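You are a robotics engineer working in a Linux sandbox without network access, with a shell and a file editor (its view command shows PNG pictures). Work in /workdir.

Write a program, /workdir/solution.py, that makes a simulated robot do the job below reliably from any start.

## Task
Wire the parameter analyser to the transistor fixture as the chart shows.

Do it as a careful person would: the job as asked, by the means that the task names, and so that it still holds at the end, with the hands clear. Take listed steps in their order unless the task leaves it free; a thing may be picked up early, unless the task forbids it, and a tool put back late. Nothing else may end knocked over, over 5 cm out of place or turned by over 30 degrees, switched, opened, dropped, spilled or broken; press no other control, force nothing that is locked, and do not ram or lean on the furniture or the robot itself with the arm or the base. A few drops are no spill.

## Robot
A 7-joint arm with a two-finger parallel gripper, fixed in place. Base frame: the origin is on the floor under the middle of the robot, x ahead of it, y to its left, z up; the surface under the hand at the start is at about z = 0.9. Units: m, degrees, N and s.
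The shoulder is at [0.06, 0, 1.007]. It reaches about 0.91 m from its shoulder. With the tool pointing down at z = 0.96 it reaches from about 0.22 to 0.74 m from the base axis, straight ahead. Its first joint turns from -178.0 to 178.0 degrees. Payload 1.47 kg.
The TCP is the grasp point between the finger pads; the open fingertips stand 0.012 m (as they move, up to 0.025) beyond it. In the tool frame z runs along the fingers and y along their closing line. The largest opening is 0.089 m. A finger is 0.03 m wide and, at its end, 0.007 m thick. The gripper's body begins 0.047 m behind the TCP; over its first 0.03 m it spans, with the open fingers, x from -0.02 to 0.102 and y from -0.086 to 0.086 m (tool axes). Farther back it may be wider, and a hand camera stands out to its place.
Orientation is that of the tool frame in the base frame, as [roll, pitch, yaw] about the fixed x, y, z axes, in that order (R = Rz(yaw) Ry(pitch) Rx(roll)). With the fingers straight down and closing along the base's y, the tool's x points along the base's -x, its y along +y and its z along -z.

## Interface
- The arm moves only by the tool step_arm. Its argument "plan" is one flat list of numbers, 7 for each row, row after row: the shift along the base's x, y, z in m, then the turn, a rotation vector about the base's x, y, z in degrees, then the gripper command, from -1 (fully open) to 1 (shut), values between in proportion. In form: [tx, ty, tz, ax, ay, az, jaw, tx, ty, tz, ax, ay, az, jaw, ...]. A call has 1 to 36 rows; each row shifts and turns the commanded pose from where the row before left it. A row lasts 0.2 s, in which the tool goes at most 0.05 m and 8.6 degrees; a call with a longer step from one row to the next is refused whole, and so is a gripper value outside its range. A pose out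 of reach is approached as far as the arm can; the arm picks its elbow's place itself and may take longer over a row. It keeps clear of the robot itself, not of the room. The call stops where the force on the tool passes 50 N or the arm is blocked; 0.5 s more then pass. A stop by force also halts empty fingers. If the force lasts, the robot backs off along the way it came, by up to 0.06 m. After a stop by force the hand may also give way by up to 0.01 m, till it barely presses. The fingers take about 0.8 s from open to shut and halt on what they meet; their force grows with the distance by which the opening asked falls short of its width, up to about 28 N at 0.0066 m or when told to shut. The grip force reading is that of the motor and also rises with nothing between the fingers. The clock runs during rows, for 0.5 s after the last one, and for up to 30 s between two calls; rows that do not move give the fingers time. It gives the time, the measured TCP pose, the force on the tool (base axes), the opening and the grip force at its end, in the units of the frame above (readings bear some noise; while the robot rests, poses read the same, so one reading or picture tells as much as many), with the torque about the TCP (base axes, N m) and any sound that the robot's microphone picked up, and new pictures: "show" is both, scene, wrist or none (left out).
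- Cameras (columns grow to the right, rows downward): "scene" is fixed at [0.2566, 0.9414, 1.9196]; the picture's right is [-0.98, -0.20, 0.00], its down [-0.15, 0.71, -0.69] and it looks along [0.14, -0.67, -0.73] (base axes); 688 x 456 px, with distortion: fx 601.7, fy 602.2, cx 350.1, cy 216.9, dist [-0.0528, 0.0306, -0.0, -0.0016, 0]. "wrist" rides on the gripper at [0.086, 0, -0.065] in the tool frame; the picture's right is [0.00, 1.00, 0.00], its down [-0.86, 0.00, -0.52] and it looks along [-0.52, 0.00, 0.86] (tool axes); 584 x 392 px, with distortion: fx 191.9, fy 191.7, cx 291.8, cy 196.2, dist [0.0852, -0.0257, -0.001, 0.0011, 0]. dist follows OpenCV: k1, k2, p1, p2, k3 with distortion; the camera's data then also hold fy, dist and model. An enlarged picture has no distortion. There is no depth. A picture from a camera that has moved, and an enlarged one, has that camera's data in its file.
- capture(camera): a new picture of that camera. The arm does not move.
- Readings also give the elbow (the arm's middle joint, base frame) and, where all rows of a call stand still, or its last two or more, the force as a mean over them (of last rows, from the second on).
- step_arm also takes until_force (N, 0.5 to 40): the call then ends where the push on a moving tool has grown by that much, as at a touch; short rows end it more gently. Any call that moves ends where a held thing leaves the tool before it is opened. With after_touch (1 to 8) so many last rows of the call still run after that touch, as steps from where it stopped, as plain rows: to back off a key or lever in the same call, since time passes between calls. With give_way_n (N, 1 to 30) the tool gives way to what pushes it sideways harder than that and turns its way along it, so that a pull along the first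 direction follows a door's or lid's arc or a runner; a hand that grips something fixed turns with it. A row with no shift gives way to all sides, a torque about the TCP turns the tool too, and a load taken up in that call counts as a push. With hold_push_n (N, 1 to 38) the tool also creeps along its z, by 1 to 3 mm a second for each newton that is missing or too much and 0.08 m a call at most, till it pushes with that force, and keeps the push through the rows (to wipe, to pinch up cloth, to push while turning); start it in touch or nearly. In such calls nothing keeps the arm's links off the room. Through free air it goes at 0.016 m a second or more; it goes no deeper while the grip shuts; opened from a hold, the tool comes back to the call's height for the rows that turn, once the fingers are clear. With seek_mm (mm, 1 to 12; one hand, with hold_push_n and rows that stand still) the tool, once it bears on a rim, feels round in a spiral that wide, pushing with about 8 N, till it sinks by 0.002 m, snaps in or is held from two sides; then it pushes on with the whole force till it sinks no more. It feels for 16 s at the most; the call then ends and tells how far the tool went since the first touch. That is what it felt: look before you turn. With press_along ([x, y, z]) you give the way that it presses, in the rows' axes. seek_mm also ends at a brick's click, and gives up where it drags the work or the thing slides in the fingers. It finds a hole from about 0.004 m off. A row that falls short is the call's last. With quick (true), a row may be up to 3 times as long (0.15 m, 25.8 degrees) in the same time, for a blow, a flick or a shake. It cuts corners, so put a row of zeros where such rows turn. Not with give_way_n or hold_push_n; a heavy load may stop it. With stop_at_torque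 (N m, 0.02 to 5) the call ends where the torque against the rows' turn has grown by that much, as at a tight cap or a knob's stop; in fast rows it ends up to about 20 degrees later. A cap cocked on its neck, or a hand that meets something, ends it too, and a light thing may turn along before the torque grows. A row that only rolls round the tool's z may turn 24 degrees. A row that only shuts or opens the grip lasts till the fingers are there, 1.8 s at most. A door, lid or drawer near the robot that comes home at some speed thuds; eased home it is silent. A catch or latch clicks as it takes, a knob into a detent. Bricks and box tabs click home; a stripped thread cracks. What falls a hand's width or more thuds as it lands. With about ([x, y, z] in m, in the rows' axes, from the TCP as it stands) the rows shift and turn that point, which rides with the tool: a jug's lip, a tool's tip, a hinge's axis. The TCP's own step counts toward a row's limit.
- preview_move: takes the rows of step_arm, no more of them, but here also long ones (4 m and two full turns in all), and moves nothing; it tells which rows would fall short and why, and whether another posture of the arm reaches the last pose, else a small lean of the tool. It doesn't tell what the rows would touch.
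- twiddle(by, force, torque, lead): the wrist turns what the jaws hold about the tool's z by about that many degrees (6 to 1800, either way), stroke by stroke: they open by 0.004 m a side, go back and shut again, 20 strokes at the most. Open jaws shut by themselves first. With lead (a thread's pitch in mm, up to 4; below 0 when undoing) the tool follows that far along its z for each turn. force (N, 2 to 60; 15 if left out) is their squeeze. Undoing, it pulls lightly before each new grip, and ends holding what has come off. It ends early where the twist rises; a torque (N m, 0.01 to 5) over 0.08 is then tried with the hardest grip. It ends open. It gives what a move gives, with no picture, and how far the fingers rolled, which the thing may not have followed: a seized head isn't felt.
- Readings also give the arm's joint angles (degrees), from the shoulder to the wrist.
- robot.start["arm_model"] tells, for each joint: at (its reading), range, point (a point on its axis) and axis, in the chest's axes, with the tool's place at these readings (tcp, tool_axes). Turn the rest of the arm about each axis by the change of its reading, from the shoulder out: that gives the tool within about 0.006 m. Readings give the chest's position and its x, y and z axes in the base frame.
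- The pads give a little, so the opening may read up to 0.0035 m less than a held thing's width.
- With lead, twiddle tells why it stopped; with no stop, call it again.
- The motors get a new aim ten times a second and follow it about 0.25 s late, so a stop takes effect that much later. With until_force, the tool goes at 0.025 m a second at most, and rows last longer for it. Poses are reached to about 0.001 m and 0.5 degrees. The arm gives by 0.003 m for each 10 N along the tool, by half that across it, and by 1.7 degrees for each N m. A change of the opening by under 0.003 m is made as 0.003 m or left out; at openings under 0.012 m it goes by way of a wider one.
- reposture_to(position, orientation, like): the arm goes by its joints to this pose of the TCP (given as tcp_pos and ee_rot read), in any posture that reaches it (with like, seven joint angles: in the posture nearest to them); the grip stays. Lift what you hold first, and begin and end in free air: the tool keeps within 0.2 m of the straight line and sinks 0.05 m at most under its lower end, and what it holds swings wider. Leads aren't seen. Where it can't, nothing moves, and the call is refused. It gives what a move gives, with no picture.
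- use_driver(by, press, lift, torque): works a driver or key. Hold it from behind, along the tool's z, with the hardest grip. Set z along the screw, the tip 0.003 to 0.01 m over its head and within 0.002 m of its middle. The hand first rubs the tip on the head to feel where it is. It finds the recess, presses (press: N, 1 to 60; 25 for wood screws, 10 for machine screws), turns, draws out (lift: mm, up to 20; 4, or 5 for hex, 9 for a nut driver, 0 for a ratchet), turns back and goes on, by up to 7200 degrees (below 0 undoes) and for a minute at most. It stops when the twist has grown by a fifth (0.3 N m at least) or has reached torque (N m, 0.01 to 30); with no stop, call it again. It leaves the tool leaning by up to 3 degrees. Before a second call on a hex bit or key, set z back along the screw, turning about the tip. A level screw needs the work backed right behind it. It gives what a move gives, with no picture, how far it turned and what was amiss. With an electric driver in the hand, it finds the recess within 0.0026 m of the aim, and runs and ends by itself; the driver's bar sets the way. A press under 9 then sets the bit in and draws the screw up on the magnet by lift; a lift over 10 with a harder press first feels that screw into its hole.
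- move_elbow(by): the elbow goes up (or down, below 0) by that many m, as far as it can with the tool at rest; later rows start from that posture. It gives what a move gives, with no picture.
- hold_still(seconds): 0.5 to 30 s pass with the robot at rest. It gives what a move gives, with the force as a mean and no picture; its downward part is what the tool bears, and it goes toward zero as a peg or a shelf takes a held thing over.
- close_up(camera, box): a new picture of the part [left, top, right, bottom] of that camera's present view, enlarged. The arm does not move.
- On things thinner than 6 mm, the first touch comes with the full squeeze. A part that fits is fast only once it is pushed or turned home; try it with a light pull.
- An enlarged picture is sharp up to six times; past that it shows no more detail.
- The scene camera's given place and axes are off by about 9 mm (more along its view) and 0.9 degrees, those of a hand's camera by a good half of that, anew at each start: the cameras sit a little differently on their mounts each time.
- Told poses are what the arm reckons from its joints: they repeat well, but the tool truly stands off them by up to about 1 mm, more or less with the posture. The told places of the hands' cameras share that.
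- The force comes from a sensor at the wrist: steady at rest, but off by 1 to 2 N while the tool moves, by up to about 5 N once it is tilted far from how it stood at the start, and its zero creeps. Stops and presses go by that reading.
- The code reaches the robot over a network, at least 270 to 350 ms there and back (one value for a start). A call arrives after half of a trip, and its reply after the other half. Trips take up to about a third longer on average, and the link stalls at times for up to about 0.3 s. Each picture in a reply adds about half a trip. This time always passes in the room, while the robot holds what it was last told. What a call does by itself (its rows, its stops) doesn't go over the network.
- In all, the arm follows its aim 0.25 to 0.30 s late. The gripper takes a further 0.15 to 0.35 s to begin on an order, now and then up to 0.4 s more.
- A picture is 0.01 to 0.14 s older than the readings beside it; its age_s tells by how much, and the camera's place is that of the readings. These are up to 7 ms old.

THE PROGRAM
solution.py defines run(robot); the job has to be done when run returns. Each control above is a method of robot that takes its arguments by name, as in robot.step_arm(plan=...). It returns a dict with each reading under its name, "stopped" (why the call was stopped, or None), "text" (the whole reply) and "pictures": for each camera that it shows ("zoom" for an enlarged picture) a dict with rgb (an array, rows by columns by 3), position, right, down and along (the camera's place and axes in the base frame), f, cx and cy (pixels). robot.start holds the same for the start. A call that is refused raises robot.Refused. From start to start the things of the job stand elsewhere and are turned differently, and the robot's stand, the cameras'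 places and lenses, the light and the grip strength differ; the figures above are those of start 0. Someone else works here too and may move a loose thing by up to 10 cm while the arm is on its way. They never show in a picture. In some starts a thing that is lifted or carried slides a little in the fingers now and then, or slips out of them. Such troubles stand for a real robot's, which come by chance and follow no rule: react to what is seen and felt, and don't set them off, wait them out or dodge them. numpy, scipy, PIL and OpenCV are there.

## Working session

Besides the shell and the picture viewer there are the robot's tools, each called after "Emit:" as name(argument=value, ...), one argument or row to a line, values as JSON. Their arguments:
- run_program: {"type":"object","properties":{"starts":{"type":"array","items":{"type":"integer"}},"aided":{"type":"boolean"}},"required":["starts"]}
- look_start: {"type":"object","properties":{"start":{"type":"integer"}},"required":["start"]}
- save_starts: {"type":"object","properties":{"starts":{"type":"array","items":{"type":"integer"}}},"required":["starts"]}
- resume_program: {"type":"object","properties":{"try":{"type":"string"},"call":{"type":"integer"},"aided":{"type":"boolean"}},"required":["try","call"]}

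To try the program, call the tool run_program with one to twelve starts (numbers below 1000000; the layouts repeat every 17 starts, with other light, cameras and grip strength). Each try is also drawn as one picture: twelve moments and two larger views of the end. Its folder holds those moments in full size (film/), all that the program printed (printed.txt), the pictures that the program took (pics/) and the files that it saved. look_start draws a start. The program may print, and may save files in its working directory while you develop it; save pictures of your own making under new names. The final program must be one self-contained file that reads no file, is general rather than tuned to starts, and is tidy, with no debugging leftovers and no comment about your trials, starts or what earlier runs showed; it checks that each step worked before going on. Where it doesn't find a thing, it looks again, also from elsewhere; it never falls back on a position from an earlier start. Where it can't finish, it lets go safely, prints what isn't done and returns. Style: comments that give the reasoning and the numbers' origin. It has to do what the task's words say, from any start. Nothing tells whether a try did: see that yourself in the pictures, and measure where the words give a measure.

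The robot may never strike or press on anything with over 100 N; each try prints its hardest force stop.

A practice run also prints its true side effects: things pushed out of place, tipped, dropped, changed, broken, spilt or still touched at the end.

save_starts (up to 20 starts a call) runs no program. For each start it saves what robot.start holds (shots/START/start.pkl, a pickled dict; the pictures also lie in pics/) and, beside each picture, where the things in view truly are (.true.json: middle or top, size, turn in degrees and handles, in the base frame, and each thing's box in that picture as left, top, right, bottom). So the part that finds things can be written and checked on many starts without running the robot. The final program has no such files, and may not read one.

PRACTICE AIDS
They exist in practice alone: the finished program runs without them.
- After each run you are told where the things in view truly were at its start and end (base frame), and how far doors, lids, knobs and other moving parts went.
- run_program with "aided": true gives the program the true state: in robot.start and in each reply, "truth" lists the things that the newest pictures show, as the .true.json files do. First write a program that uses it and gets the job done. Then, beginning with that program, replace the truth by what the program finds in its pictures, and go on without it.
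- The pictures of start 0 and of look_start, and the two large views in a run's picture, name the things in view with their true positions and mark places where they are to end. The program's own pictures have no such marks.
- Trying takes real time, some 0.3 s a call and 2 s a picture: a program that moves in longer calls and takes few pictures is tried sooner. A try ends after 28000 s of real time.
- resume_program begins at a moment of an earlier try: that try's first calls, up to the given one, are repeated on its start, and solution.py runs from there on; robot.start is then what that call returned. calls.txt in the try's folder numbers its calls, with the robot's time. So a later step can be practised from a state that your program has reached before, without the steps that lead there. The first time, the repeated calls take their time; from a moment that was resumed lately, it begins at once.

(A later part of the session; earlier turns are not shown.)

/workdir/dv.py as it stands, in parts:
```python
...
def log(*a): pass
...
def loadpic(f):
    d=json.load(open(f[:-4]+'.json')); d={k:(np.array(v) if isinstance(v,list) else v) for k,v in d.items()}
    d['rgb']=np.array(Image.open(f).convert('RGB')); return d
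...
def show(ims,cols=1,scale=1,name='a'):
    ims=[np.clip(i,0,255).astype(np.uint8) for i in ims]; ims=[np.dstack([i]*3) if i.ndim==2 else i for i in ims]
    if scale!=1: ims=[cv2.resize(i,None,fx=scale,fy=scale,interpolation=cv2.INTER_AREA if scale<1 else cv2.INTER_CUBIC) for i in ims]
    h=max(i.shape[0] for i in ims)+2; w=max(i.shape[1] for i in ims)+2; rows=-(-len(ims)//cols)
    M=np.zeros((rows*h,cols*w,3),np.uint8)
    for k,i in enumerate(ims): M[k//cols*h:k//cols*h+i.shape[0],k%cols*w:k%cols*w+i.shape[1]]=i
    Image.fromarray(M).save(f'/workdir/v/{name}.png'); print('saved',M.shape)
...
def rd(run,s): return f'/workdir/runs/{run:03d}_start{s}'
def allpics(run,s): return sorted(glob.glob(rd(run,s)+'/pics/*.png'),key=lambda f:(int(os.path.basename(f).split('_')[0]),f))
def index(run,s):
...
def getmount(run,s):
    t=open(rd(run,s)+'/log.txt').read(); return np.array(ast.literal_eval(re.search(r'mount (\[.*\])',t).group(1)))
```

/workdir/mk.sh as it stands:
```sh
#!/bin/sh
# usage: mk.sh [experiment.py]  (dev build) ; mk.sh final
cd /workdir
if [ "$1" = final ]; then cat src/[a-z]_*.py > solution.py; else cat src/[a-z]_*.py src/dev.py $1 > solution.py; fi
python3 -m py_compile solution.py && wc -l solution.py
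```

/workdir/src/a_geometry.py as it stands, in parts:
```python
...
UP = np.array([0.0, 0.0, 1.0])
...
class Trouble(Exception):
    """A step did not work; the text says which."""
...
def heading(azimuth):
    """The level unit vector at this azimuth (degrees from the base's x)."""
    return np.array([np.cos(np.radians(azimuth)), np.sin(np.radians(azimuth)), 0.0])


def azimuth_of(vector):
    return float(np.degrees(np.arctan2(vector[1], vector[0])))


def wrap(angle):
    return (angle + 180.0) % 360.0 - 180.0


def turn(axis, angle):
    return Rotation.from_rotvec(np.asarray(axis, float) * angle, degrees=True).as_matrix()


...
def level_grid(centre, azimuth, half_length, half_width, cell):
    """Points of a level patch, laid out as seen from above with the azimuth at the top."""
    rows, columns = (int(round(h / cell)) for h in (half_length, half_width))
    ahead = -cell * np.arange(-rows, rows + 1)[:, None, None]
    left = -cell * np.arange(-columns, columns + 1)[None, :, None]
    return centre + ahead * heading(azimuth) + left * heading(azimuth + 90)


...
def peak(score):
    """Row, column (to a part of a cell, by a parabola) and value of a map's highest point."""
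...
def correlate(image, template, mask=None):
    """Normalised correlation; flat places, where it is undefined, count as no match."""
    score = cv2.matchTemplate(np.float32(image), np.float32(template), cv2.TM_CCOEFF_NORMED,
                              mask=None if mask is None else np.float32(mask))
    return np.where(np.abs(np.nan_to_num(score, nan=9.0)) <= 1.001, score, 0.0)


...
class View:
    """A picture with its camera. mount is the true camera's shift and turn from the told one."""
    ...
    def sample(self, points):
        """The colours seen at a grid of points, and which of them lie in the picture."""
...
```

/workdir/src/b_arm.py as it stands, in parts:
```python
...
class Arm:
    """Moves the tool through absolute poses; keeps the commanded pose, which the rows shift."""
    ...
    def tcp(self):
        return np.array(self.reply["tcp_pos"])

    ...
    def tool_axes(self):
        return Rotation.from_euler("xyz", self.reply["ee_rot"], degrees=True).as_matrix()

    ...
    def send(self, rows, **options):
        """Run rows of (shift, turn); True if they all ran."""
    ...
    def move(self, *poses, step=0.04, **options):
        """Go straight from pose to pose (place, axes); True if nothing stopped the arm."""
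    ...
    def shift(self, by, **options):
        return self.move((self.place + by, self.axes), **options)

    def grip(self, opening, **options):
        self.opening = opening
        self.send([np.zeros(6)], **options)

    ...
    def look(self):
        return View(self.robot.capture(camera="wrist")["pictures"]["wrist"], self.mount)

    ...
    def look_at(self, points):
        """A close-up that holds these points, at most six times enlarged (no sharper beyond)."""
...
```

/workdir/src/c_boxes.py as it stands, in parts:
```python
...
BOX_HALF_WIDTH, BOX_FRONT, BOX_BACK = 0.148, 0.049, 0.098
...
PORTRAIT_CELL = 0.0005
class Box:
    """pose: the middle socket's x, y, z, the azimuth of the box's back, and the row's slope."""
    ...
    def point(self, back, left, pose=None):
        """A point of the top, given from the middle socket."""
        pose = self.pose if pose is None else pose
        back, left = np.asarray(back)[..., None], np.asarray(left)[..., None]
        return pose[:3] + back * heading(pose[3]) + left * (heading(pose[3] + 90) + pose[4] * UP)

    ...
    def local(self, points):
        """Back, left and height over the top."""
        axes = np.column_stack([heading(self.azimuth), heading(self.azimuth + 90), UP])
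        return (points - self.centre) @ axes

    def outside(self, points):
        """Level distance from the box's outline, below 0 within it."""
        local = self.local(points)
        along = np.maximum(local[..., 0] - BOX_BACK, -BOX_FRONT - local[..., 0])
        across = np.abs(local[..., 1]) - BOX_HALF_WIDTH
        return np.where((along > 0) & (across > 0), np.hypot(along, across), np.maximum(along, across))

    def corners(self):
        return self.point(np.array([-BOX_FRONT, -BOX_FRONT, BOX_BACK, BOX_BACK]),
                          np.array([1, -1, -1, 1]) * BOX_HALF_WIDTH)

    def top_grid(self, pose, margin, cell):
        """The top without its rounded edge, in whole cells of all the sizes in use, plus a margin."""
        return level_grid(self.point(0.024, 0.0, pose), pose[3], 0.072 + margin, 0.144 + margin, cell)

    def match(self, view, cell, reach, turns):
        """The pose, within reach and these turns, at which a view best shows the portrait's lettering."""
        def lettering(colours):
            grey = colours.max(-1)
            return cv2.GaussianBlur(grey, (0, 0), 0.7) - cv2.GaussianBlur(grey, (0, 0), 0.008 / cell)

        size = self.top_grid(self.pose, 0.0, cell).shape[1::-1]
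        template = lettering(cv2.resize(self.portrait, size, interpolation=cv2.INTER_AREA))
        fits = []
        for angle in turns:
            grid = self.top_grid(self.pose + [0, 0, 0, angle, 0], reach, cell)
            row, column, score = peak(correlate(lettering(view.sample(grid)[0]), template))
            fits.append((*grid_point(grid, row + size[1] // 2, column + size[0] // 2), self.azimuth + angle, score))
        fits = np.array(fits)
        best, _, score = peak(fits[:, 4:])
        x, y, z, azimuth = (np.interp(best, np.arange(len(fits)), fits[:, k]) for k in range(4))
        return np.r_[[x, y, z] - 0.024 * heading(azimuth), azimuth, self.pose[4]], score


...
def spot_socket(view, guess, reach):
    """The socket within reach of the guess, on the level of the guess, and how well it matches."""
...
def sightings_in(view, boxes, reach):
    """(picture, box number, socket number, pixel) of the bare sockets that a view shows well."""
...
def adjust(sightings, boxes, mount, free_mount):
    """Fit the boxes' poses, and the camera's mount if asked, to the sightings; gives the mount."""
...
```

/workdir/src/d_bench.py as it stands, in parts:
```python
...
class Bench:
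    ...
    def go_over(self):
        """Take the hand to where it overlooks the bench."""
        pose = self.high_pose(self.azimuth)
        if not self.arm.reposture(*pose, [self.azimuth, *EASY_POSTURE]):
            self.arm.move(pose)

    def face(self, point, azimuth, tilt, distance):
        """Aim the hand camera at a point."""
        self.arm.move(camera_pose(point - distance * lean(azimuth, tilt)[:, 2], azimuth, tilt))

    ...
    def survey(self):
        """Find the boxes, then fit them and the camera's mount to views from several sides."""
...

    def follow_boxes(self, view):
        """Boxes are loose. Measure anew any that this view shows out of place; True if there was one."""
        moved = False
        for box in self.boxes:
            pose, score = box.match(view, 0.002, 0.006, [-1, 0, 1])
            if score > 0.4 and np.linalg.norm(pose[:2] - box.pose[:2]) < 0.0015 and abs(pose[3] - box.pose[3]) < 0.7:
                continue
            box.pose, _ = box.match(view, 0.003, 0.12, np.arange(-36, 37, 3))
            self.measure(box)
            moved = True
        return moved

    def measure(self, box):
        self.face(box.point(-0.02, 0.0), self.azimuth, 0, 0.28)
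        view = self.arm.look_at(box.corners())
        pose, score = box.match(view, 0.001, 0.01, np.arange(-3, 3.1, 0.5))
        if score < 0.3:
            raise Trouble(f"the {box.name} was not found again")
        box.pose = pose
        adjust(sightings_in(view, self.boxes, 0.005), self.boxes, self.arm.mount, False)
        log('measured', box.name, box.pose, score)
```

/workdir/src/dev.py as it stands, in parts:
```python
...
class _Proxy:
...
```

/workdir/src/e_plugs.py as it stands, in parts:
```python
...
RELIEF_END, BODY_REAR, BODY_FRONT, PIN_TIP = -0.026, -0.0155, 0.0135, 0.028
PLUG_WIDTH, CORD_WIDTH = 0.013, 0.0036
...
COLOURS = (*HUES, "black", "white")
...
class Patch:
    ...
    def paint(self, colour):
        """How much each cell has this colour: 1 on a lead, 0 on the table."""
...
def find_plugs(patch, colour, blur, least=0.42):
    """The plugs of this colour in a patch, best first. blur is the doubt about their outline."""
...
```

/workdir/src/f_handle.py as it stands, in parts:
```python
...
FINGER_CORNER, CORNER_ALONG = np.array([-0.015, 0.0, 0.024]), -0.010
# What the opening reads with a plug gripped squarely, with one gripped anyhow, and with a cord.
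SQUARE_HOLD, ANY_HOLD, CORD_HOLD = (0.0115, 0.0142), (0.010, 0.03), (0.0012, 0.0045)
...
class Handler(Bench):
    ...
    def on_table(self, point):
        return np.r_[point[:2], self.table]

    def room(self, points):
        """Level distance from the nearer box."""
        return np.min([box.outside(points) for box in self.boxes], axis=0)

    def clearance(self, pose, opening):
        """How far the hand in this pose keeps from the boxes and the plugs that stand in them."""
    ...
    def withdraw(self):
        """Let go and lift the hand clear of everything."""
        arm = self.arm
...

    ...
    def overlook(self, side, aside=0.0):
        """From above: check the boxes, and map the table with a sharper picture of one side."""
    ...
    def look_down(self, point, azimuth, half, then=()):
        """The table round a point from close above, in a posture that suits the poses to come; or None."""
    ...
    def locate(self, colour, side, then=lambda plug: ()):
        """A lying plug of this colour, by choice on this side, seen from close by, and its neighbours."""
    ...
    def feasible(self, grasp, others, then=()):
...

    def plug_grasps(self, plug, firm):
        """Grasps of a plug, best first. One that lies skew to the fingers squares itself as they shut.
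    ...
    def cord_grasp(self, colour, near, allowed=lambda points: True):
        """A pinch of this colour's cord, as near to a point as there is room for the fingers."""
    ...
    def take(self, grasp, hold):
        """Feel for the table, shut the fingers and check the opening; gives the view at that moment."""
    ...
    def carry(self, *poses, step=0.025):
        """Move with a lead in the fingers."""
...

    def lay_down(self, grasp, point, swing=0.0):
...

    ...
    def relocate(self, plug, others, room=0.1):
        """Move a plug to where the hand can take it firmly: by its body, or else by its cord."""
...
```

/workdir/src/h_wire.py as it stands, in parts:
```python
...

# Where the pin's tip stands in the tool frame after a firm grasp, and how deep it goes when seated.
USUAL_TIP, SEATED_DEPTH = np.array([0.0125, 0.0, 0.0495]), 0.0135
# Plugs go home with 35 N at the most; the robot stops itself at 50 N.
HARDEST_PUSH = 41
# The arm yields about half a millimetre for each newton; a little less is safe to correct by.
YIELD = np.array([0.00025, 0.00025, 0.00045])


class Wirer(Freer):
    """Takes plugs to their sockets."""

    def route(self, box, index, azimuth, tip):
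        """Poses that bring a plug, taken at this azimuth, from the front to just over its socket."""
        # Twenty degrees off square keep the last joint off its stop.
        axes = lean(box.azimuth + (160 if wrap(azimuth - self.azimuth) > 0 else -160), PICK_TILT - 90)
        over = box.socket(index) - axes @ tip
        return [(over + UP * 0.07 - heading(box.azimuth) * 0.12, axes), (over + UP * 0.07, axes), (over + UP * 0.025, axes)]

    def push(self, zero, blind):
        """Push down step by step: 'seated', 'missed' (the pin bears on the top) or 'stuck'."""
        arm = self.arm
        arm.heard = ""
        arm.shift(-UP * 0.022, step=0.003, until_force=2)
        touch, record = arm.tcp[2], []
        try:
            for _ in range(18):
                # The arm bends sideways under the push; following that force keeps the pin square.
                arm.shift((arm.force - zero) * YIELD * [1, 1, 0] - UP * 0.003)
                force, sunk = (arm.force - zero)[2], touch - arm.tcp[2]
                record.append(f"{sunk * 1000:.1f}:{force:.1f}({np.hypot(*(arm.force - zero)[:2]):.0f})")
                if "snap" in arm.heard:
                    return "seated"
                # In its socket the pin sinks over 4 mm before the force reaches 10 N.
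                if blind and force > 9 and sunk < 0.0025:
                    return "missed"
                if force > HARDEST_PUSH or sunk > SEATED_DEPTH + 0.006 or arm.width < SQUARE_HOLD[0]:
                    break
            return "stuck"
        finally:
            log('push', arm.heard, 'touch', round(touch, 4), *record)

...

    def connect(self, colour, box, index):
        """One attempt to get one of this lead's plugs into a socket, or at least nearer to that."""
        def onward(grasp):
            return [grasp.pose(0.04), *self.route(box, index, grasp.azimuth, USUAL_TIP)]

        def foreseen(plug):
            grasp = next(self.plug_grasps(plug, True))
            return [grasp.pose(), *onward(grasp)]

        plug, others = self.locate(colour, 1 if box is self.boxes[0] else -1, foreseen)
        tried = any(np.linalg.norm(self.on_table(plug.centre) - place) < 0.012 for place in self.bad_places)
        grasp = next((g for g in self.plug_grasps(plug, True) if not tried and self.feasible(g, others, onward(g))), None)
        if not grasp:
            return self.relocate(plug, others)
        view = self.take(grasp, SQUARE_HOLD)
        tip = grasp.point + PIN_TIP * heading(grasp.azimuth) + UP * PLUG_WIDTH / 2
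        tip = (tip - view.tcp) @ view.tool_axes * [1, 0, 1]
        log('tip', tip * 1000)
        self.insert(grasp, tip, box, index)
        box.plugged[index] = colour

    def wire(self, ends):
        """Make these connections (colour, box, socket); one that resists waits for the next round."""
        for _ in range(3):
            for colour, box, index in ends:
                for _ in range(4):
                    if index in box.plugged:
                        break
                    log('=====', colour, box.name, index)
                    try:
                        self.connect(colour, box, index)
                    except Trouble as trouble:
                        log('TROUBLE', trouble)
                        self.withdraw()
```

```bash
cd /workdir && grep -E "^(pull|cord|touch|width)" runs/015_start10/log.txt | cut -c1-110; python3 - <<'E'
from dv import *
ims=[]
for s in (0,10,11,14):
    fs=[f for f in allpics(17,s) if 'wrist' in f]
    v=loadpic(fs[1]); m=getmount(17,s); t=open(rd(17,s)+'/log.txt').read(); b=ast.literal_eval(re.search(r'boxes (\[\[.*\]\])',t).group(1))
    c=np.array(b[1][:3]); 
    g=level_grid(np.r_[c[0]-0.1,c[1]+0.13,0.905],0,0.2,0.42,0.0011); ims.append(View(v,m).sample(g)[0])
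show(ims,2,1)
E
```

```text
cord [0.507  0.     0.9023] 14.744827 87
touch [ 1.2463 -0.3125  0.8018]
width 0.0026 27.6
pull 1 [ 0.527  -0.0151  0.9513] f [ 0.4  1.  -0.5] 1.2 w 0.0026
pull 2 [ 0.5203 -0.0249  0.9576] f [ 3.5  3.  -3.8] 6.0 w 0.0026
pull 3 [ 0.5132 -0.0354  0.9643] f [ 4.2  3.6 -4.6] 7.2 w 0.0026
pull 4 [ 0.5071 -0.0454  0.9708] f [ 6.6  4.7 -6.8] 10.6 w 0.0026
pull 5 [ 0.4983 -0.0573  0.9779] f [ 5.8  4.  -6.2] 9.4 w 0.0026
pull 6 [ 0.4902 -0.0706  0.9891] f [-0.9 -0.6  0.5] 1.2 w 0.0026
pull 7 [ 0.4829 -0.0819  0.9956] f [-0.3  0.1  0.1] 0.3 w 0.0026
pull 8 [ 0.4763 -0.0904  1.001 ] f [ 4.4  2.5 -3.7] 6.3 w 0.0026
pull 9 [ 0.469  -0.1015  1.0072] f [ 4.7  3.7 -5.3] 8.0 w 0.0026
pull 10 [ 0.4611 -0.1125  1.0144] f [ 3.3  3.5 -4.9] 6.9 w 0.0026
pull 11 [ 0.4539 -0.1233  1.021 ] f [ 2.9  3.5 -5.5] 7.1 w 0.0026
pull 12 [ 0.4464 -0.1342  1.0281] f [ 2.6  3.2 -6.1] 7.4 w 0.0026
pull 13 [ 0.4385 -0.1457  1.0345] f [ 2.   3.4 -6.5] 7.6 w 0.0026
pull 14 [ 0.4312 -0.1563  1.0421] f [ 2.3  3.  -6.6] 7.6 w 0.0026
pull 15 [ 0.4231 -0.1675  1.0483] f [ 1.7  3.1 -6.9] 7.8 w 0.0026
pull 16 [ 0.416  -0.1789  1.055 ] f [ 1.5  2.3 -7.7] 8.2 w 0.0026
pull 17 [ 0.4083 -0.1901  1.0643] f [ 0.8  1.5 -7.7] 7.9 w 0.0026
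pull 18 [ 0.4017 -0.2028  1.0736] f [  0.7   0.6 -12. ] 12.0 w 0.0026
pull 19 [ 0.3943 -0.2141  1.0818] f [  0.7   0.5 -10.5] 10.5 w 0.0026
pull 20 [ 0.3865 -0.2244  1.0881] f [  1.2  -0.1 -13.1] 13.2 w 0.0026
pull 21 [ 0.3791 -0.2357  1.0943] f [  1.7  -0.4 -14.1] 14.2 w 0.0026
pull 22 [ 0.3715 -0.2469  1.1021] f [  1.9  -1.4 -14.4] 14.6 w 0.0026
pull 23 [ 0.3645 -0.258   1.1091] f [  2.8  -1.4 -14.9] 15.2 w 0.0026
pull 24 [ 0.3576 -0.2686  1.1167] f [  3.1  -1.1 -14.8] 15.2 w 0.0026
pull 25 [ 0.3502 -0.2794  1.1236] f [  3.8  -1.1 -14.8] 15.3 w 0.0026
pull 26 [ 0.3438 -0.2907  1.1315] f [  4.6  -0.8 -14.5] 15.2 w 0.0026
pull 27 [ 0.3366 -0.3014  1.1384] f [  5.3  -0.8 -15.6] 16.5 w 0.0026
pull 28 [ 0.328  -0.3125  1.1449] f [  3.7  -0.7 -15.1] 15.6 w 0.0026
pull 29 [ 0.3215 -0.3225  1.1522] f [  3.6  -0.4 -16. ] 16.4 w 0.0026
pull 30 [ 0.3141 -0.3337  1.16  ] f [  4.   -0.3 -16.3] 16.8 w 0.0026
pull 31 [ 0.3071 -0.345   1.1661] f [  4.2  -0.7 -16.1] 16.7 w 0.0026
pull 32 [ 0.3    -0.3566  1.1742] f [  4.8  -0.2 -16. ] 16.7 w 0.0026
pull 33 [ 0.2929 -0.3667  1.181 ] f [  4.4   0.  -16.7] 17.3 w 0.0026
pull 34 [ 0.2852 -0.3779  1.1886] f [  4.2  -0.1 -16.6] 17.1 w 0.0026
pull 35 [ 0.2786 -0.3892  1.1959] f [  4.4  -0.1 -16.7] 17.3 w 0.0026
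pull 36 [ 0.2716 -0.3993  1.2028] f [  3.9   0.7 -16.3] 16.8 w 0.0026
pull 37 [ 0.2638 -0.4112  1.2098] f [  3.8   0.7 -17.3] 17.7 w 0.0026
pull 38 [ 0.2574 -0.4222  1.2174] f [  4.1   0.5 -16.7] 17.2 w 0.0026
pull 39 [ 0.2503 -0.4334  1.2245] f [  3.7   0.6 -16.8] 17.2 w 0.0026
pull 40 [ 0.2425 -0.4453  1.2312] f [  3.9   0.5 -16.7] 17.2 w 0.0026
pull 41 [ 0.235  -0.4565  1.2404] f [  4.1   0.7 -15.8] 16.3 w 0.0026
pull 42 [ 0.228  -0.4682  1.2481] f [  4.3   1.1 -16.7] 17.3 w 0.0026
pull 43 [ 0.2212 -0.4747  1.2523] f [  4.1   1.1 -16.8] 17.3 w 0.0026
saved (734, 1534, 3)
```

View /workdir/v/a.png

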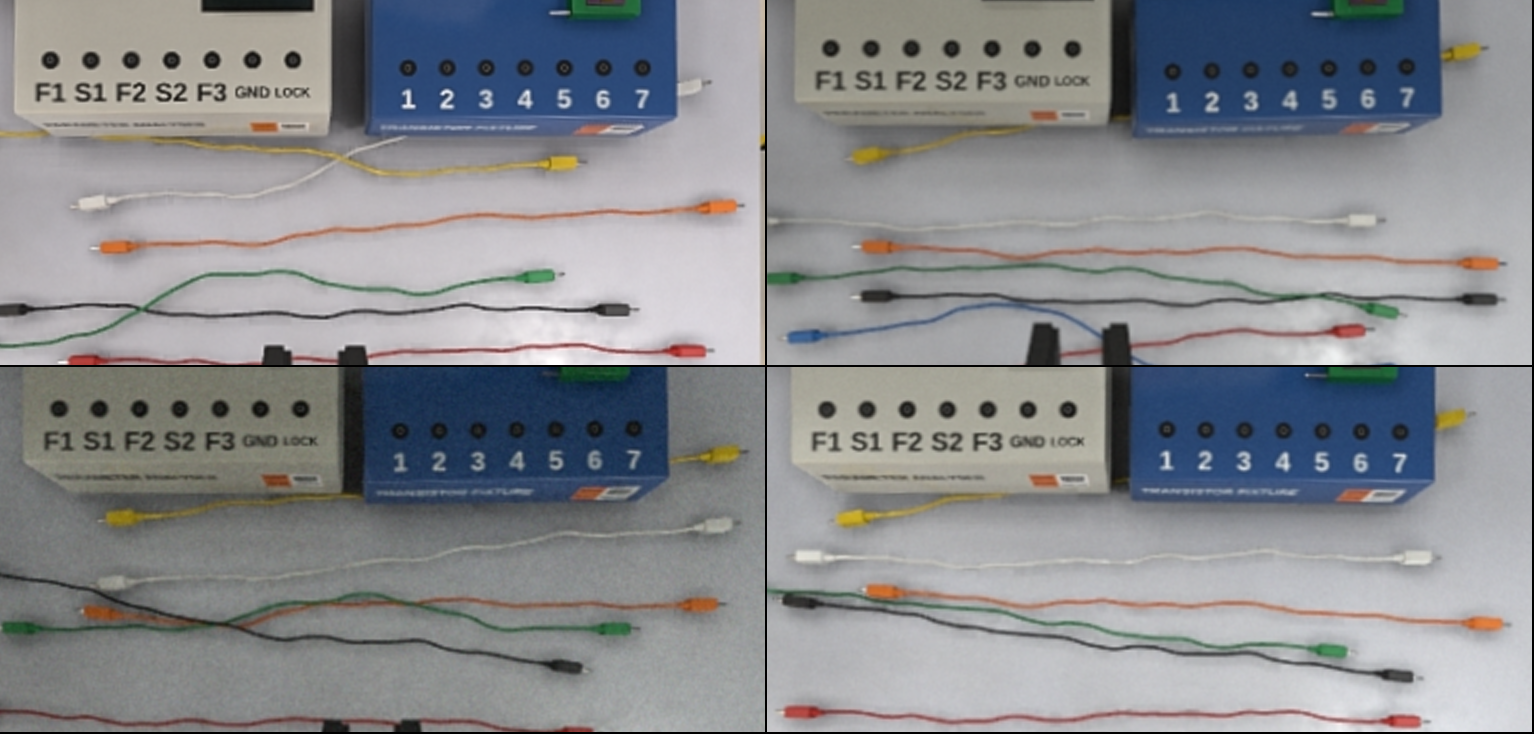

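```bash
cd /workdir && ls runs/015_start10/pics runs/016_start10/pics; python3 - <<'E'
from dv import *
fs=[f for f in allpics(15,10) if 'zoom' in f]
show([np.array(Image.open(f).convert('RGB')) for f in fs[2:8]],3,0.72)
E
```

```text
runs/015_start10/pics:
047_wrist.json
047_wrist.png
048_scene.json
048_scene.png
050_zoom.json
050_zoom.png
053_wrist.json
053_wrist.png
058_zoom.json
058_zoom.png
068_zoom.json
068_zoom.png
076_zoom.json
076_zoom.png
084_zoom.json
084_zoom.png
093_zoom.json
093_zoom.png
101_zoom.json
101_zoom.png
109_zoom.json
109_zoom.png
117_zoom.json
117_zoom.png
120_zoom.json
120_zoom.png
121_wrist.json
121_wrist.png

runs/016_start10/pics:
047_wrist.json
047_wrist.png
048_scene.json
048_scene.png
054_wrist.json
054_wrist.png
055_zoom.json
055_zoom.png
060_wrist.json
060_wrist.png
061_zoom.json
061_zoom.png
066_wrist.json
066_wrist.png
067_zoom.json
067_zoom.png
saved (654, 1491, 3)
```

View /workdir/v/a.png

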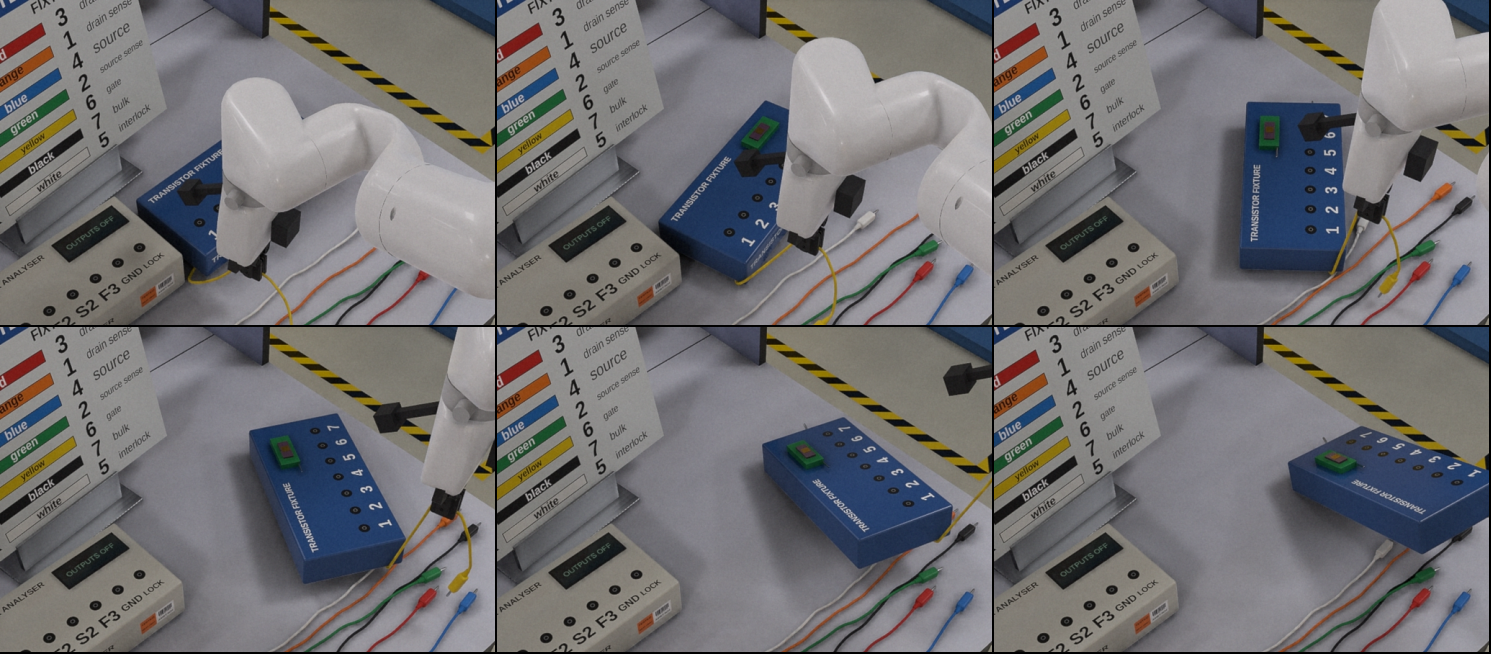

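```bash
cd /workdir
cat > src/g_free.py <<'E'
# ---------------------------------------------------------------- a cord that is caught under a box

# The boxes stand on four low feet, this far in from the corners. A cord that runs behind a front
# foot can't be drawn out, since its plug is thicker than the gap under the box. So the cord lifts
# that corner, the box is set down on another lead's plug, and the cord comes out under the foot.
FOOT_INSET = 0.02
# Peeling a cord from under an edge takes up to 10 N; lifting a corner takes 12 N or more.
LIFTING_PULL = 11.5
HOIST_LIMIT = 0.28


class Freer(Handler):
    """Frees a lead that is caught under a box. side is +1 for the left and -1 for the right."""

    def plug_beside(self, box, side, colours=COLOURS):
        """A plug at this side of a box whose cord runs under it, and the plugs near it; or None."""
        self.go_over()
        patch = self.look_down(box.point(0.0, side * (BOX_HALF_WIDTH + 0.05)), self.azimuth, 0.09)
        plugs = [plug for colour in COLOURS for plug in find_plugs(patch, colour, 0.001, 0.6)] if patch else []
        log('beside', [(p.colour, box.local(p.centre)[:2], round(p.azimuth, 1), round(p.score, 2)) for p in plugs])
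        for plug in sorted(plugs, key=lambda plug: -plug.score):
            if (plug.colour in colours and box.local(plug.centre)[0] > -BOX_FRONT
                    and min(box.outside(plug.point(along)) for along in (-0.06, -0.1, -0.14)) < -0.005):
                return plug, [other for other in plugs if other is not plug]
        return None

    def plugs_in_front(self, box, side, pinned):
        """The other leads' plugs at this end of the bench, those nearest to the box's face first."""
        self.overlook(side)
        plugs = [plug for colour in COLOURS if colour != pinned for plug in find_plugs(self.map, colour, 0.002)[:2]
                 if plug.score > 0.6 and box.outside(plug.centre) < 0.4 and box.local(plug.centre)[1] * side > -BOX_HALF_WIDTH]
        return sorted(plugs, key=lambda plug: -box.local(plug.centre)[0])

    def clear_front(self, box, side, pinned):
        """Move leads out of the way of the box, and bring the pinned lead's free end into the open."""
        near = [plug.colour for plug in self.plugs_in_front(box, side, pinned) if box.local(plug.centre)[0] > -BOX_FRONT - 0.06]
        for colour, end in [(colour, side) for colour in near] + [(pinned, -side)]:
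            plug, others = self.locate(colour, end)
            if self.room(plug.centre) < 0.11:
                self.relocate(plug, others, 0.14)

    def hoist(self, grasp):
        """Pinch a cord and raise it, keeping over the place that holds it back. Gives the force's
        zero and 'hooked', 'peeling' (at the top of the reach) or 'free'."""
        arm = self.arm
        self.take(grasp, CORD_HOLD)
        # Leaning outward, the hand reaches higher and its camera sees the sockets.
        axes = turn(heading(azimuth_of(grasp.point) + 90), -25) @ arm.axes
        self.carry((grasp.point + UP * 0.025 + self.ahead * 0.006 - axes @ FINGER_TIP, axes))
        zero, last_taut = arm.force, 0.0
        for _ in range(70):
            pull, height = arm.force - zero, (arm.place + axes @ FINGER_TIP)[2] - self.table
            level = pull * [1, 1, 0]
            tension, slant = np.linalg.norm(pull), np.linalg.norm(level)
            log('hoist', round(height, 3), pull.round(1), arm.width)
            if -pull[2] > LIFTING_PULL and slant < 2:
                return zero, "hooked"
            if height > HOIST_LIMIT or tension > 2.5 * LIFTING_PULL:
                break
            # The cord pulls the hand toward its anchor; go half the way that its slant tells.
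            step = level / max(slant, 0.1) * min(0.5 * height * slant / tension, 0.02) * (tension > 3)
            if self.clearance((arm.place + step, axes), 0.004) < 0.006:
                step, slant = 0 * step, 0.0
            last_taut = height if tension > 3 else last_taut
            self.carry((arm.place + step + UP * 0.009 * (slant < 2.5 and -pull[2] < LIFTING_PULL), axes))
        return zero, "peeling" if last_taut > HOIST_LIMIT - 0.08 else "free"

    def lay_cord(self, place):
        """Lower the pinched cord to a place on the table and let go."""
        arm = self.arm
        axes = arm.axes
        over = self.on_table(place) + UP * 0.02 - axes @ FINGER_TIP
        # The straight way there lies within the arc of the taut cord; keep over the box's edge first.
        way = over - arm.place
        self.carry((arm.place + 0.45 * way * [1, 1, 0.5], axes), (over, axes))
        arm.grip(0.012)
        self.withdraw()

    def pinch_near(self, colour, point, room):
        return self.cord_grasp(colour, point, lambda points: self.room(points) > room)

    def find_hook(self, colour, box, entry):
        """Peel a cord from under the box's edge; the end of the box where it is hooked, or 0 if it came free."""
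        for _ in range(4):
            _, state = self.hoist(self.pinch_near(colour, entry - self.ahead * 0.08, 0.06))
            tips = self.arm.tcp + self.arm.axes @ FINGER_TIP
            entry, end = self.on_table(tips), np.sign(box.local(tips)[1])
            log('state', state, box.local(tips))
            way = heading(box.azimuth + 180 - 10 * end)
            self.lay_cord(entry + way * min(tips[2] - self.table - 0.015, 0.22))
            if state != "peeling":
                return end if state == "hooked" else 0
        raise Trouble(f"the {colour} cord did not come out from under the {box.name}")

    def set_prop(self, box, side, pinned, left):
        """Lay another lead's plug with its pin to the box's face; gives it as it then lies."""
        place = self.on_table(box.point(-BOX_FRONT - PIN_TIP - 0.004, left))
        candidates = self.plugs_in_front(box, side, pinned)
        cord = self.map.grid[self.map.paint(pinned) > 0.6]

        def crosses(plug):
            line = np.linspace(plug.centre, place, 40)[:, None, :2]
            return len(cord) > 0 and np.linalg.norm(line - cord[:, :2], axis=-1).min() < 0.005

        # Carried over the pinned cord, the prop's own cord would be lifted with that.
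        for rough in sorted(candidates, key=crosses)[:4]:
            plug, others = self.locate(rough.colour, side)
            for grasp in self.plug_grasps(plug, True):
                swing = wrap(box.azimuth - grasp.azimuth)
                way = [grasp.pose(0.03), grasp.pose(0.03, place - heading(box.azimuth) * 0.08, swing)]
                if self.feasible(grasp, others, [*way, grasp.pose(0.0, place, swing)]):
                    self.take(grasp, ANY_HOLD)
                    self.carry(*way)
                    self.lay_down(grasp, place, swing)
                    patch = self.look_down(place, self.azimuth, 0.06)
                    for prop in find_plugs(patch, plug.colour, 0.0007, 0.62) if patch else []:
                        log('prop', prop.colour, box.local(prop.centre), wrap(prop.azimuth - box.azimuth))
                        if np.linalg.norm((prop.centre - place)[:2]) < 0.015:
                            return prop
                    break
            self.withdraw()
        raise Trouble("no plug could be laid as a prop")

    def track(self, box):
        """Follow a box that moves, by its sockets."""
        view = self.arm.look_at(box.point(np.array([[-0.04], [0.04]]), np.array([-1, 1]) * BOX_HALF_WIDTH))
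        for reach in (0.014, 0.004):
            sightings = sightings_in(view, self.boxes, reach)
            if sum(self.boxes[number] is box for _, number, _, _ in sightings) < 3:
                raise Trouble(f"the {box.name} was lost from sight")
            adjust(sightings, self.boxes, self.arm.mount, False)

    def raised(self, box, left):
        return box.point(0.0, left)[2] - self.table - box.height

    def swing_onto(self, box, end, prop, zero):
        """With the cord hooked at this end, lift the box's front edge and set it down on the prop."""
        arm = self.arm
        bearing = prop.point(0.004)
        try:
            for _ in range(30):
                self.track(box)
                back, left, _ = box.local(bearing)
                # The far rear foot stays on the table, which tells how much the box pitches.
                edge = self.raised(box, left) + max(self.raised(box, -end * BOX_HALF_WIDTH), 0) * BOX_FRONT / (BOX_BACK - FOOT_INSET)
                pull = arm.force - zero
                log('swing', 'edge', round(edge * 1000, 1), 'to go', round((-BOX_FRONT - back) * 1000, 1), pull.round(1), box.pose, arm.width)
                if back > -BOX_FRONT or np.linalg.norm(pull) > 2.5 * LIFTING_PULL:
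                    break
                missing = PLUG_WIDTH + 0.003 - edge
                forward = 0.008 * (missing < 0.003)
                self.carry((arm.place + UP * np.clip(1.3 * missing, -0.004, 0.007) - heading(box.azimuth) * forward, arm.axes), step=0.004)
        finally:
            for _ in range(12):
                if -(arm.force - zero)[2] > 2:
                    arm.shift(-UP * 0.006, step=0.003)
        self.track(box)
        log('lowered', self.raised(box, 0.0), box.pose)

    def draw_forward(self, box, side, colour):
        """Draw the plug beside the raised box to the front, so low that its cord passes under the foot."""
        found = self.plug_beside(box, side, [colour])
        if found:
            plug, others = found
            back, left, _ = box.local(plug.centre)
            low, end = (self.on_table(box.point(-BOX_FRONT - ahead, left)) for ahead in (0.05, 0.17))
            for grasp in self.plug_grasps(plug, False):
                way = [grasp.pose(0.003), grasp.pose(0.003, low), grasp.pose(0.015, end)]
                if self.feasible(grasp, others, way) and self.clearance(grasp.pose(0.003, (grasp.point + low) / 2), 0.013) > 0.004:
                    self.take(grasp, ANY_HOLD)
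                    self.arm.move(*way, step=0.005, until_force=6)
                    log('drawn', box.local(self.arm.tcp), self.arm.width)
                    return self.withdraw()
            raise Trouble(f"there is no room to take the {colour} plug beside the {box.name}")

    def pull_prop(self, box, prop):
        """Pulled up at a slant, the plug makes a ramp on which the box slides back down."""
        grasp = self.cord_grasp(prop.colour, prop.point(-0.07), lambda points: self.room(points) > 0.04)
        self.take(grasp, CORD_HOLD)
        length = np.linalg.norm(grasp.point - prop.centre)
        slant = (UP - heading(box.azimuth)) / np.sqrt(2)
        for reach in np.arange(length - 0.02, length + 0.08, 0.01):
            self.carry(grasp.pose(0.0, self.on_table(prop.centre) + slant * reach), step=0.008)
            log('prop out', round(reach - length, 3), self.arm.force)
        self.lay_cord(self.on_table(prop.centre) - heading(box.azimuth) * 0.17)

    def unhook(self, colour, box, side, end):
        prop = self.set_prop(box, side, colour, end * 0.04)
        hook = self.on_table(box.point(-BOX_FRONT, end * (BOX_HALF_WIDTH - FOOT_INSET)))
        zero, state = self.hoist(self.pinch_near(colour, hook - heading(box.azimuth) * 0.11, 0.09))
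        length = (self.arm.tcp + self.arm.axes @ FINGER_TIP)[2] - self.table
        try:
            if state == "hooked":
                self.swing_onto(box, end, prop, zero)
            hook = self.on_table(box.point(-BOX_FRONT, end * (BOX_HALF_WIDTH - FOOT_INSET)))
            place = hook - heading(box.azimuth) * min(length - 0.02, 0.2)
            if end != side and self.raised(box, 0.0) > 0.004:
                # Straightened from the prop on, the cord passes under the foot at this end.
                place = self.on_table(prop.point(PIN_TIP)) + heading(box.azimuth + 180 - 35 * end) * (length + np.linalg.norm(hook - prop.centre))
            self.lay_cord(place)
            if self.raised(box, 0.0) > 0.004:
                self.draw_forward(box, side, colour)
        finally:
            self.withdraw()
            self.pull_prop(box, prop)
            box.pose[2], box.pose[4] = self.table + box.height + 0.0005, 0.0
            self.go_over()
            self.follow_boxes(self.arm.look())
            self.measure(box)

    def free_leads(self):
        """Look at the outer sides of the boxes for a lead that runs under one, and free it."""
        for box, side in zip(self.boxes, (1, -1)):
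            found = self.plug_beside(box, side)
            if not found:
                continue
            colour = found[0].colour
            entry = self.on_table(box.point(-BOX_FRONT, -side * (BOX_HALF_WIDTH + 0.05)))
            for _ in range(5):
                log('===== free', colour)
                try:
                    self.clear_front(box, side, colour)
                    end = self.find_hook(colour, box, entry)
                    if not end:
                        break
                    entry = self.on_table(box.point(-BOX_FRONT, end * BOX_HALF_WIDTH))
                    self.unhook(colour, box, side, end)
                    entry = self.on_table(box.point(-BOX_FRONT, side * BOX_HALF_WIDTH / 2))
                except Trouble as trouble:
                    log('TROUBLE', trouble)
                    self.withdraw()


E
python3 - <<'E'
import re
p='/workdir/src/f_handle.py'; t=open(p).read()
t=t.replace('''# What the opening reads with a plug''','''FINGER_TIP = np.array([0.0, 0.0, 0.024])
# What the opening reads with a plug''')
open(p,'w').write(t)
p='/workdir/src/h_wire.py'; t=open(p).read()
a=t.index('# Where the pin'); b=t.index('class Wirer')
t=t[:a]+'''# Where the pin's tip stands in the tool frame after a firm grasp, and how deep it goes when seated.
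USUAL_TIP, SEATED_DEPTH = np.array([0.0125, 0.0, 0.0495]), 0.0135
# A plug that runs true clicks home at 10 to 19 N. From about 34 N it slides in the fingers, and the
# bent arm would drive them onto the box; so a plug that resists is gripped anew, not forced.
PUSH_LIMITS = (19, 22, 26)
# The arm yields about half a millimetre for each newton; a little less is safe to correct by.
YIELD = np.array([0.00025, 0.00025, 0.00045])


'''+t[b:]
a=t.index('    def push('); b=t.index('    def connect(')
t=t[:a]+'''    def push(self, zero, limit, blind):
        """Push down step by step: 'seated', 'missed' (the pin bears on the top) or 'stuck'."""
        arm = self.arm
        arm.heard, square = "", arm.axes
        arm.shift(-UP * 0.022, step=0.003, until_force=2)
        touch, record, result = arm.tcp[2], [], "stuck"
        for _ in range(16):
            # The arm bends under the push. Following the side force and undoing the turn keep the pin square.
            bent = Rotation.from_matrix(square @ arm.tool_axes.T).as_rotvec(degrees=True)
            arm.send([np.r_[(arm.force - zero) * YIELD * [1, 1, 0] - UP * 0.0025, 0.8 * bent]])
            force, sunk = (arm.force - zero)[2], touch - arm.tcp[2]
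            record.append(f"{sunk * 1000:.1f}:{force:.1f}({np.hypot(*(arm.force - zero)[:2]):.0f},{np.linalg.norm(bent):.1f})")
            # In its socket the pin sinks over 4 mm before the force reaches 10 N.
            if "snap" in arm.heard or (blind and force > 10 and sunk < 0.0025):
                result = "seated" if "snap" in arm.heard else "missed"
                break
            if force > limit or sunk > SEATED_DEPTH + 0.006 or arm.width < SQUARE_HOLD[0]:
                break
        log('push', result, 'touch', round(touch, 4), *record)
        # Take the strain out of the arm, short of pulling at the plug.
        for _ in range(1 if result == "missed" else 2):
            arm.move((arm.place + (arm.force - zero - UP * 2) * YIELD, square), step=0.01)
        return result

    def probe(self, start, axes, along):
        """Feel for the socket. Between the pads the plug can be out of place only along the hand."""
        for offset in (0, 0.003, -0.003, 0.006, -0.006, 0.009, -0.009):
            self.carry((start + along * offset, axes))
            zero = self.arm.force
            result = self.push(zero, PUSH_LIMITS[0], True)
            if result != "missed":
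                break
            self.carry((start + along * offset, axes))
        return result, zero

    def insert(self, grasp, tip, box, index):
        """Seat the held plug in its socket and leave it there; if it won't go, lay it back."""
        arm = self.arm
        route = self.route(box, index, grasp.azimuth, tip)
        self.carry(grasp.pose(0.04), *route[:2])
        socket, axes = box.socket(index), arm.axes
        result = "blocked"
        # A touch on the way down means that another lead has come along.
        if arm.move((route[2][0] - UP * 0.011, axes), step=0.005, until_force=5) and arm.width < SQUARE_HOLD[1]:
            view = arm.look_at([socket + step * heading(box.azimuth + way) + UP * height
                                for step, height in ((0.032, 0), (0, 0.045)) for way in range(0, 360, 90)])
            seen, score = spot_socket(view, socket, 0.004)
            across = axes[:, 1]
            along = np.cross(across, UP)
            along *= np.sign(along @ heading(box.azimuth))
            log('hover score', round(score, 2), 'off', round((seen - socket) @ along * 1000, 1), round((seen - socket) @ across * 1000, 1))
            # This slanting view is exact across the hand only, and a cord may hang in it.
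            socket = socket + across * ((seen - socket) @ across) * (score > 0.7)
            start = arm.place + socket + UP * 0.008 - view.tcp - view.tool_axes @ tip
            result, zero = self.probe(start, axes, along)
            for limit in PUSH_LIMITS[1:]:
                if result == "stuck" and arm.width > SQUARE_HOLD[0]:
                    # Let go, the plug stands up straight in its socket.
                    arm.look_at(socket + UP * np.array([[-0.008], [0.05]]))
                    arm.grip(0.021)
                    arm.move((socket - UP * (SEATED_DEPTH - 0.005) - axes @ USUAL_TIP, axes), step=0.005)
                    arm.grip(0.0)
                    result = self.push(zero, limit, False)
        if result == "seated":
            arm.grip(0.024)
            arm.move((arm.place - axes[:, 2] * 0.05, axes), (arm.place - axes[:, 2] * 0.11 + UP * 0.09, axes))
            return
        arm.look_at(socket + UP * np.array([[-0.008], [0.05]]))
        if result == "stuck":
            self.stir(socket, axes, box)
        self.carry(route[2], step=0.005)
        self.carry(route[1], route[0], grasp.pose(0.05))
        self.lay_down(grasp, grasp.point)
        raise Trouble(f"the plug did not go into the {box.name}: {result}")

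    def stir(self, socket, axes, box):
        """A cord over the socket keeps a plug from seating: brush it away with the pin, both ways."""
        over = socket + UP * 0.003 - axes @ USUAL_TIP
        self.carry((over, axes), step=0.005)
        for way in (0.022, -0.035):
            self.arm.move((over + heading(box.azimuth) * way, axes), step=0.005, until_force=4)

'''+t[b:]
t=t.replace("for _ in range(4):\n                    if index in","for _ in range(6):\n                    if index in")
open(p,'w').write(t)
p='/workdir/src/c_boxes.py'; t=open(p).read()
t=t.replace('''        fits = []
        for angle in turns:''','''        # Only the lettering's own places count, so that plugs and cords on the top do little harm.
        mask = ndimage.maximum_filter(np.abs(template) > 0.4 * np.abs(template).max(), int(0.006 / cell) + 1)
        fits = []
        for angle in turns:''').replace("peak(correlate(lettering(view.sample(grid)[0]), template))","peak(correlate(lettering(view.sample(grid)[0]), template, mask))")
open(p,'w').write(t)
E
cat > e_free.py <<'E'
def run(robot):
    w=Wirer(Arm(_Proxy(robot))); w.survey()
    old=w.boxes[1].pose.copy()
    w.free_leads()
    log('moved',w.boxes[1].pose-old)
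    w.overlook(-1)
E
python3 - <<'E'
from dv import *
# test masked match on run 021 overview pictures
for s in (1,6):
    secs=index(21,s); m=getmount(21,s); t=open(rd(21,s)+'/log.txt').read(); b=ast.literal_eval(re.search(r'boxes (\[\[.*\]\])',t).group(1))
    zs=[f for f in secs[0][2] if 'zoom' in f]; boxes=[Box('a',.07,b[0]),Box('f',.055,b[1])]
    for box,f in zip(boxes,(zs[0],zs[3])): box.portrait=View(loadpic(f),m).sample(box.top_grid(box.pose,0.0,PORTRAIT_CELL))[0]
    for sec in secs[1::4]+secs[-1:]:
        v=View(loadpic(sec[2][0]),m); o=[]
        for box in boxes:
            pose,score=box.match(v,0.002,0.006,[-1,0,1]); p2,s2=box.match(v,0.003,0.12,np.arange(-36,37,3))
            o+=[round(score,2),((pose-box.pose)[[0,1,3]]*[1000,1000,1]).round(1),round(s2,2),((p2-box.pose)[[0,1,3]]*[1000,1000,1]).round(1)]
        print(s,*o)
E
```

```text
1 0.94 [-0.2 -0.2  0. ] 0.93 [-0.3 -0.1  0. ] 0.93 [ 0.2 -0.1  0.1] 0.94 [0.4 0.1 0.1]
1 0.9 [-0.4 -0.1  0.1] 0.89 [-0.5  0.   0. ] 0.87 [0.  0.2 0.1] 0.86 [0.2 0.4 0.1]
1 0.89 [-1.7 -0.5  1. ] 0.84 [-1.5 -0.3  0.4] 0.87 [0.2 0.1 0.1] 0.87 [0.3 0.4 0.1]
1 0.83 [-1.8 -0.6  1. ] 0.78 [-1.6 -0.5  0.3] 0.77 [-0.1  0.2  0.2] 0.76 [ 0.1 -4.   0.4]
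1 0.83 [-2.  -0.5  1. ] 0.75 [-2.1 -0.4  0.5] 0.68 [-0.1  0.2  0.2] 0.66 [-0.1 -6.9  0.6]
1 0.73 [-1.8 -0.5  1. ] 0.67 [-2.  -0.5  0.5] 0.55 [0.1 0.9 0.2] 0.5 [0.1 2.4 1.4]
1 0.65 [-1.9 -0.8  1. ] 0.6 [-2.1 -0.9  0.4] 0.43 [-0.4  0.4  0.1] 0.37 [ 6.2  6.5 -0.6]
1 0.67 [-1.8 -0.6  1. ] 0.61 [-1.9 -0.8  0.4] 0.42 [-0.3  0.5  0.1] 0.35 [  14.9 -129.6  -22.5]
6 0.92 [-0.  -0.4 -0.1] 0.92 [-0.2 -0.3 -0.1] 0.93 [-0.2 -0.   0. ] 0.94 [-0.2  0.2  0.1]
6 0.85 [-0.2 -0.4 -0. ] 0.86 [-0.4 -0.4 -0.1] 0.88 [-0.3  0.   0. ] 0.89 [-0.5  0.2  0.1]
6 0.81 [-0.4 -0.8  0.2] 0.82 [-0.6 -0.7  0.1] 0.75 [-0.7 -0.   0.2] 0.75 [-1.5  0.1  0.6]
6 0.79 [-0.1 -0.8  0.1] 0.8 [-0.4 -0.8  0.1] 0.73 [-0.6 -0.1  0.2] 0.72 [-1.6  0.1  0.8]
6 0.72 [ 0.1 -0.7  0.1] 0.72 [-0.3 -1.   0.2] 0.6 [-0.8  0.2  0.1] 0.59 [-1.5  0.3  0.3]
6 0.6 [ 0.1 -1.2 -0.1] 0.59 [ 0.  -1.7 -0. ] 0.61 [-1.   0.   0.1] 0.6 [-2.1  0.3  0.6]
6 0.6 [ 0.1 -1.2 -0.1] 0.59 [ 0.  -1.7 -0. ] 0.61 [-1.   0.   0.1] 0.6 [-2.1  0.3  0.6]
```

```bash
cd /workdir && python3 - <<'E'
p='/workdir/src/c_boxes.py'; t=open(p).read()
t=t.replace('''        def lettering(colours):
            grey = colours.max(-1)
            return cv2''','''        def lettering(colours):
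            grey = self.grey(colours)
            return cv2''')
t=t.replace('''    def top_grid(self''','''    def grey(self, colours):
        """The lettering is black on the analyser and white on the fixture; coloured leads fade from this."""
        return colours.max(-1) if self.name == "analyser" else colours.min(-1)

    def top_grid(self''')
open(p,'w').write(t)
p='/workdir/src/d_bench.py'; t=open(p).read()
a=t.index('    def follow_boxes'); 
t=t[:a]+'''    def follow_boxes(self, view):
        """Boxes are loose. Measure anew any that this view shows out of place; True if there was one."""
        moved = False
        for box in self.boxes:
            pose, score = box.match(view, 0.002, 0.006, [-1, 0, 1])
            if score > 0.4 and np.linalg.norm(pose[:2] - box.pose[:2]) < 0.0015 and abs(pose[3] - box.pose[3]) < 0.7:
                continue
            far_pose, far_score = box.match(view, 0.003, 0.12, np.arange(-36, 37, 3))
            self.measure(box, far_pose if far_score > score + 0.05 else pose)
            moved = True
        return moved

    def measure(self, box, guess):
        """Measure a box from close above, where it stands within 1 cm and 3 degrees of the guess."""
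        known, box.pose = box.pose, guess
        self.face(box.point(-0.02, 0.0), self.azimuth, 0, 0.28)
        view = self.arm.look_at(box.corners())
        box.pose, score = box.match(view, 0.001, 0.01, np.arange(-3, 3.1, 0.5))
        if score < 0.3:
            box.pose = known
            raise Trouble(f"the {box.name} was not found again")
        adjust(sightings_in(view, self.boxes, 0.005), self.boxes, self.arm.mount, False)
        log('measured', box.name, box.pose, score)


'''
open(p,'w').write(t)
p='/workdir/src/g_free.py'; t=open(p).read()
t=t.replace("            self.measure(box)\n","            self.measure(box, box.pose)\n")
open(p,'w').write(t)
E
python3 - <<'E'
from dv import *
for s in (1,3):
    secs=index(21,s); m=getmount(21,s); t=open(rd(21,s)+'/log.txt').read(); b=ast.literal_eval(re.search(r'boxes (\[\[.*\]\])',t).group(1))
    zs=[f for f in secs[0][2] if 'zoom' in f]; boxes=[Box('analyser',.07,b[0]),Box('f',.055,b[1])]
    for box,f in zip(boxes,(zs[0],zs[3])): box.portrait=View(loadpic(f),m).sample(box.top_grid(box.pose,0.0,PORTRAIT_CELL))[0]
    for sec in secs[1::7]+secs[-1:]:
        v=View(loadpic(sec[2][0]),m); o=[]
        for box in boxes[1:]:
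            pose,score=box.match(v,0.002,0.006,[-1,0,1]); p2,s2=box.match(v,0.003,0.12,np.arange(-36,37,3))
            o+=[round(score,2),((pose-box.pose)[[0,1,3]]*[1000,1000,1]).round(1),round(s2,2),((p2-box.pose)[[0,1,3]]*[1000,1000,1]).round(1)]
        print(s,*o)
E
./mk.sh e_free.py
```

```text
1 0.91 [ 0.  -0.   0.2] 0.87 [ 0.1 -0.   0.1]
1 0.87 [ 0.3 -0.1  0.2] 0.83 [ 0.4 -0.1  0.1]
1 0.88 [0.3 0.2 0.1] 0.84 [0.4 0.2 0. ]
1 0.83 [ 0.2 -0.1  0.1] 0.79 [ 0.4 -0.7  0.1]
1 0.82 [0.1 0.1 0.1] 0.79 [ 0.3 -0.9  0. ]
3 0.92 [0.  0.1 0.2] 0.87 [0.1 0.1 0.1]
3 0.85 [ 0.5 -0.4  0. ] 0.84 [ 0.6 -0.2  0.1]
3 0.88 [ 0.4 -0.2  0.1] 0.86 [ 0.4 -0.   0. ]
3 0.83 [ 0.2 -0.4  0.2] 0.8 [ 0.3 -0.2  0.1]
3 0.83 [ 0.2 -0.4  0.2] 0.8 [ 0.3 -0.2  0.1]
1440 solution.py
```

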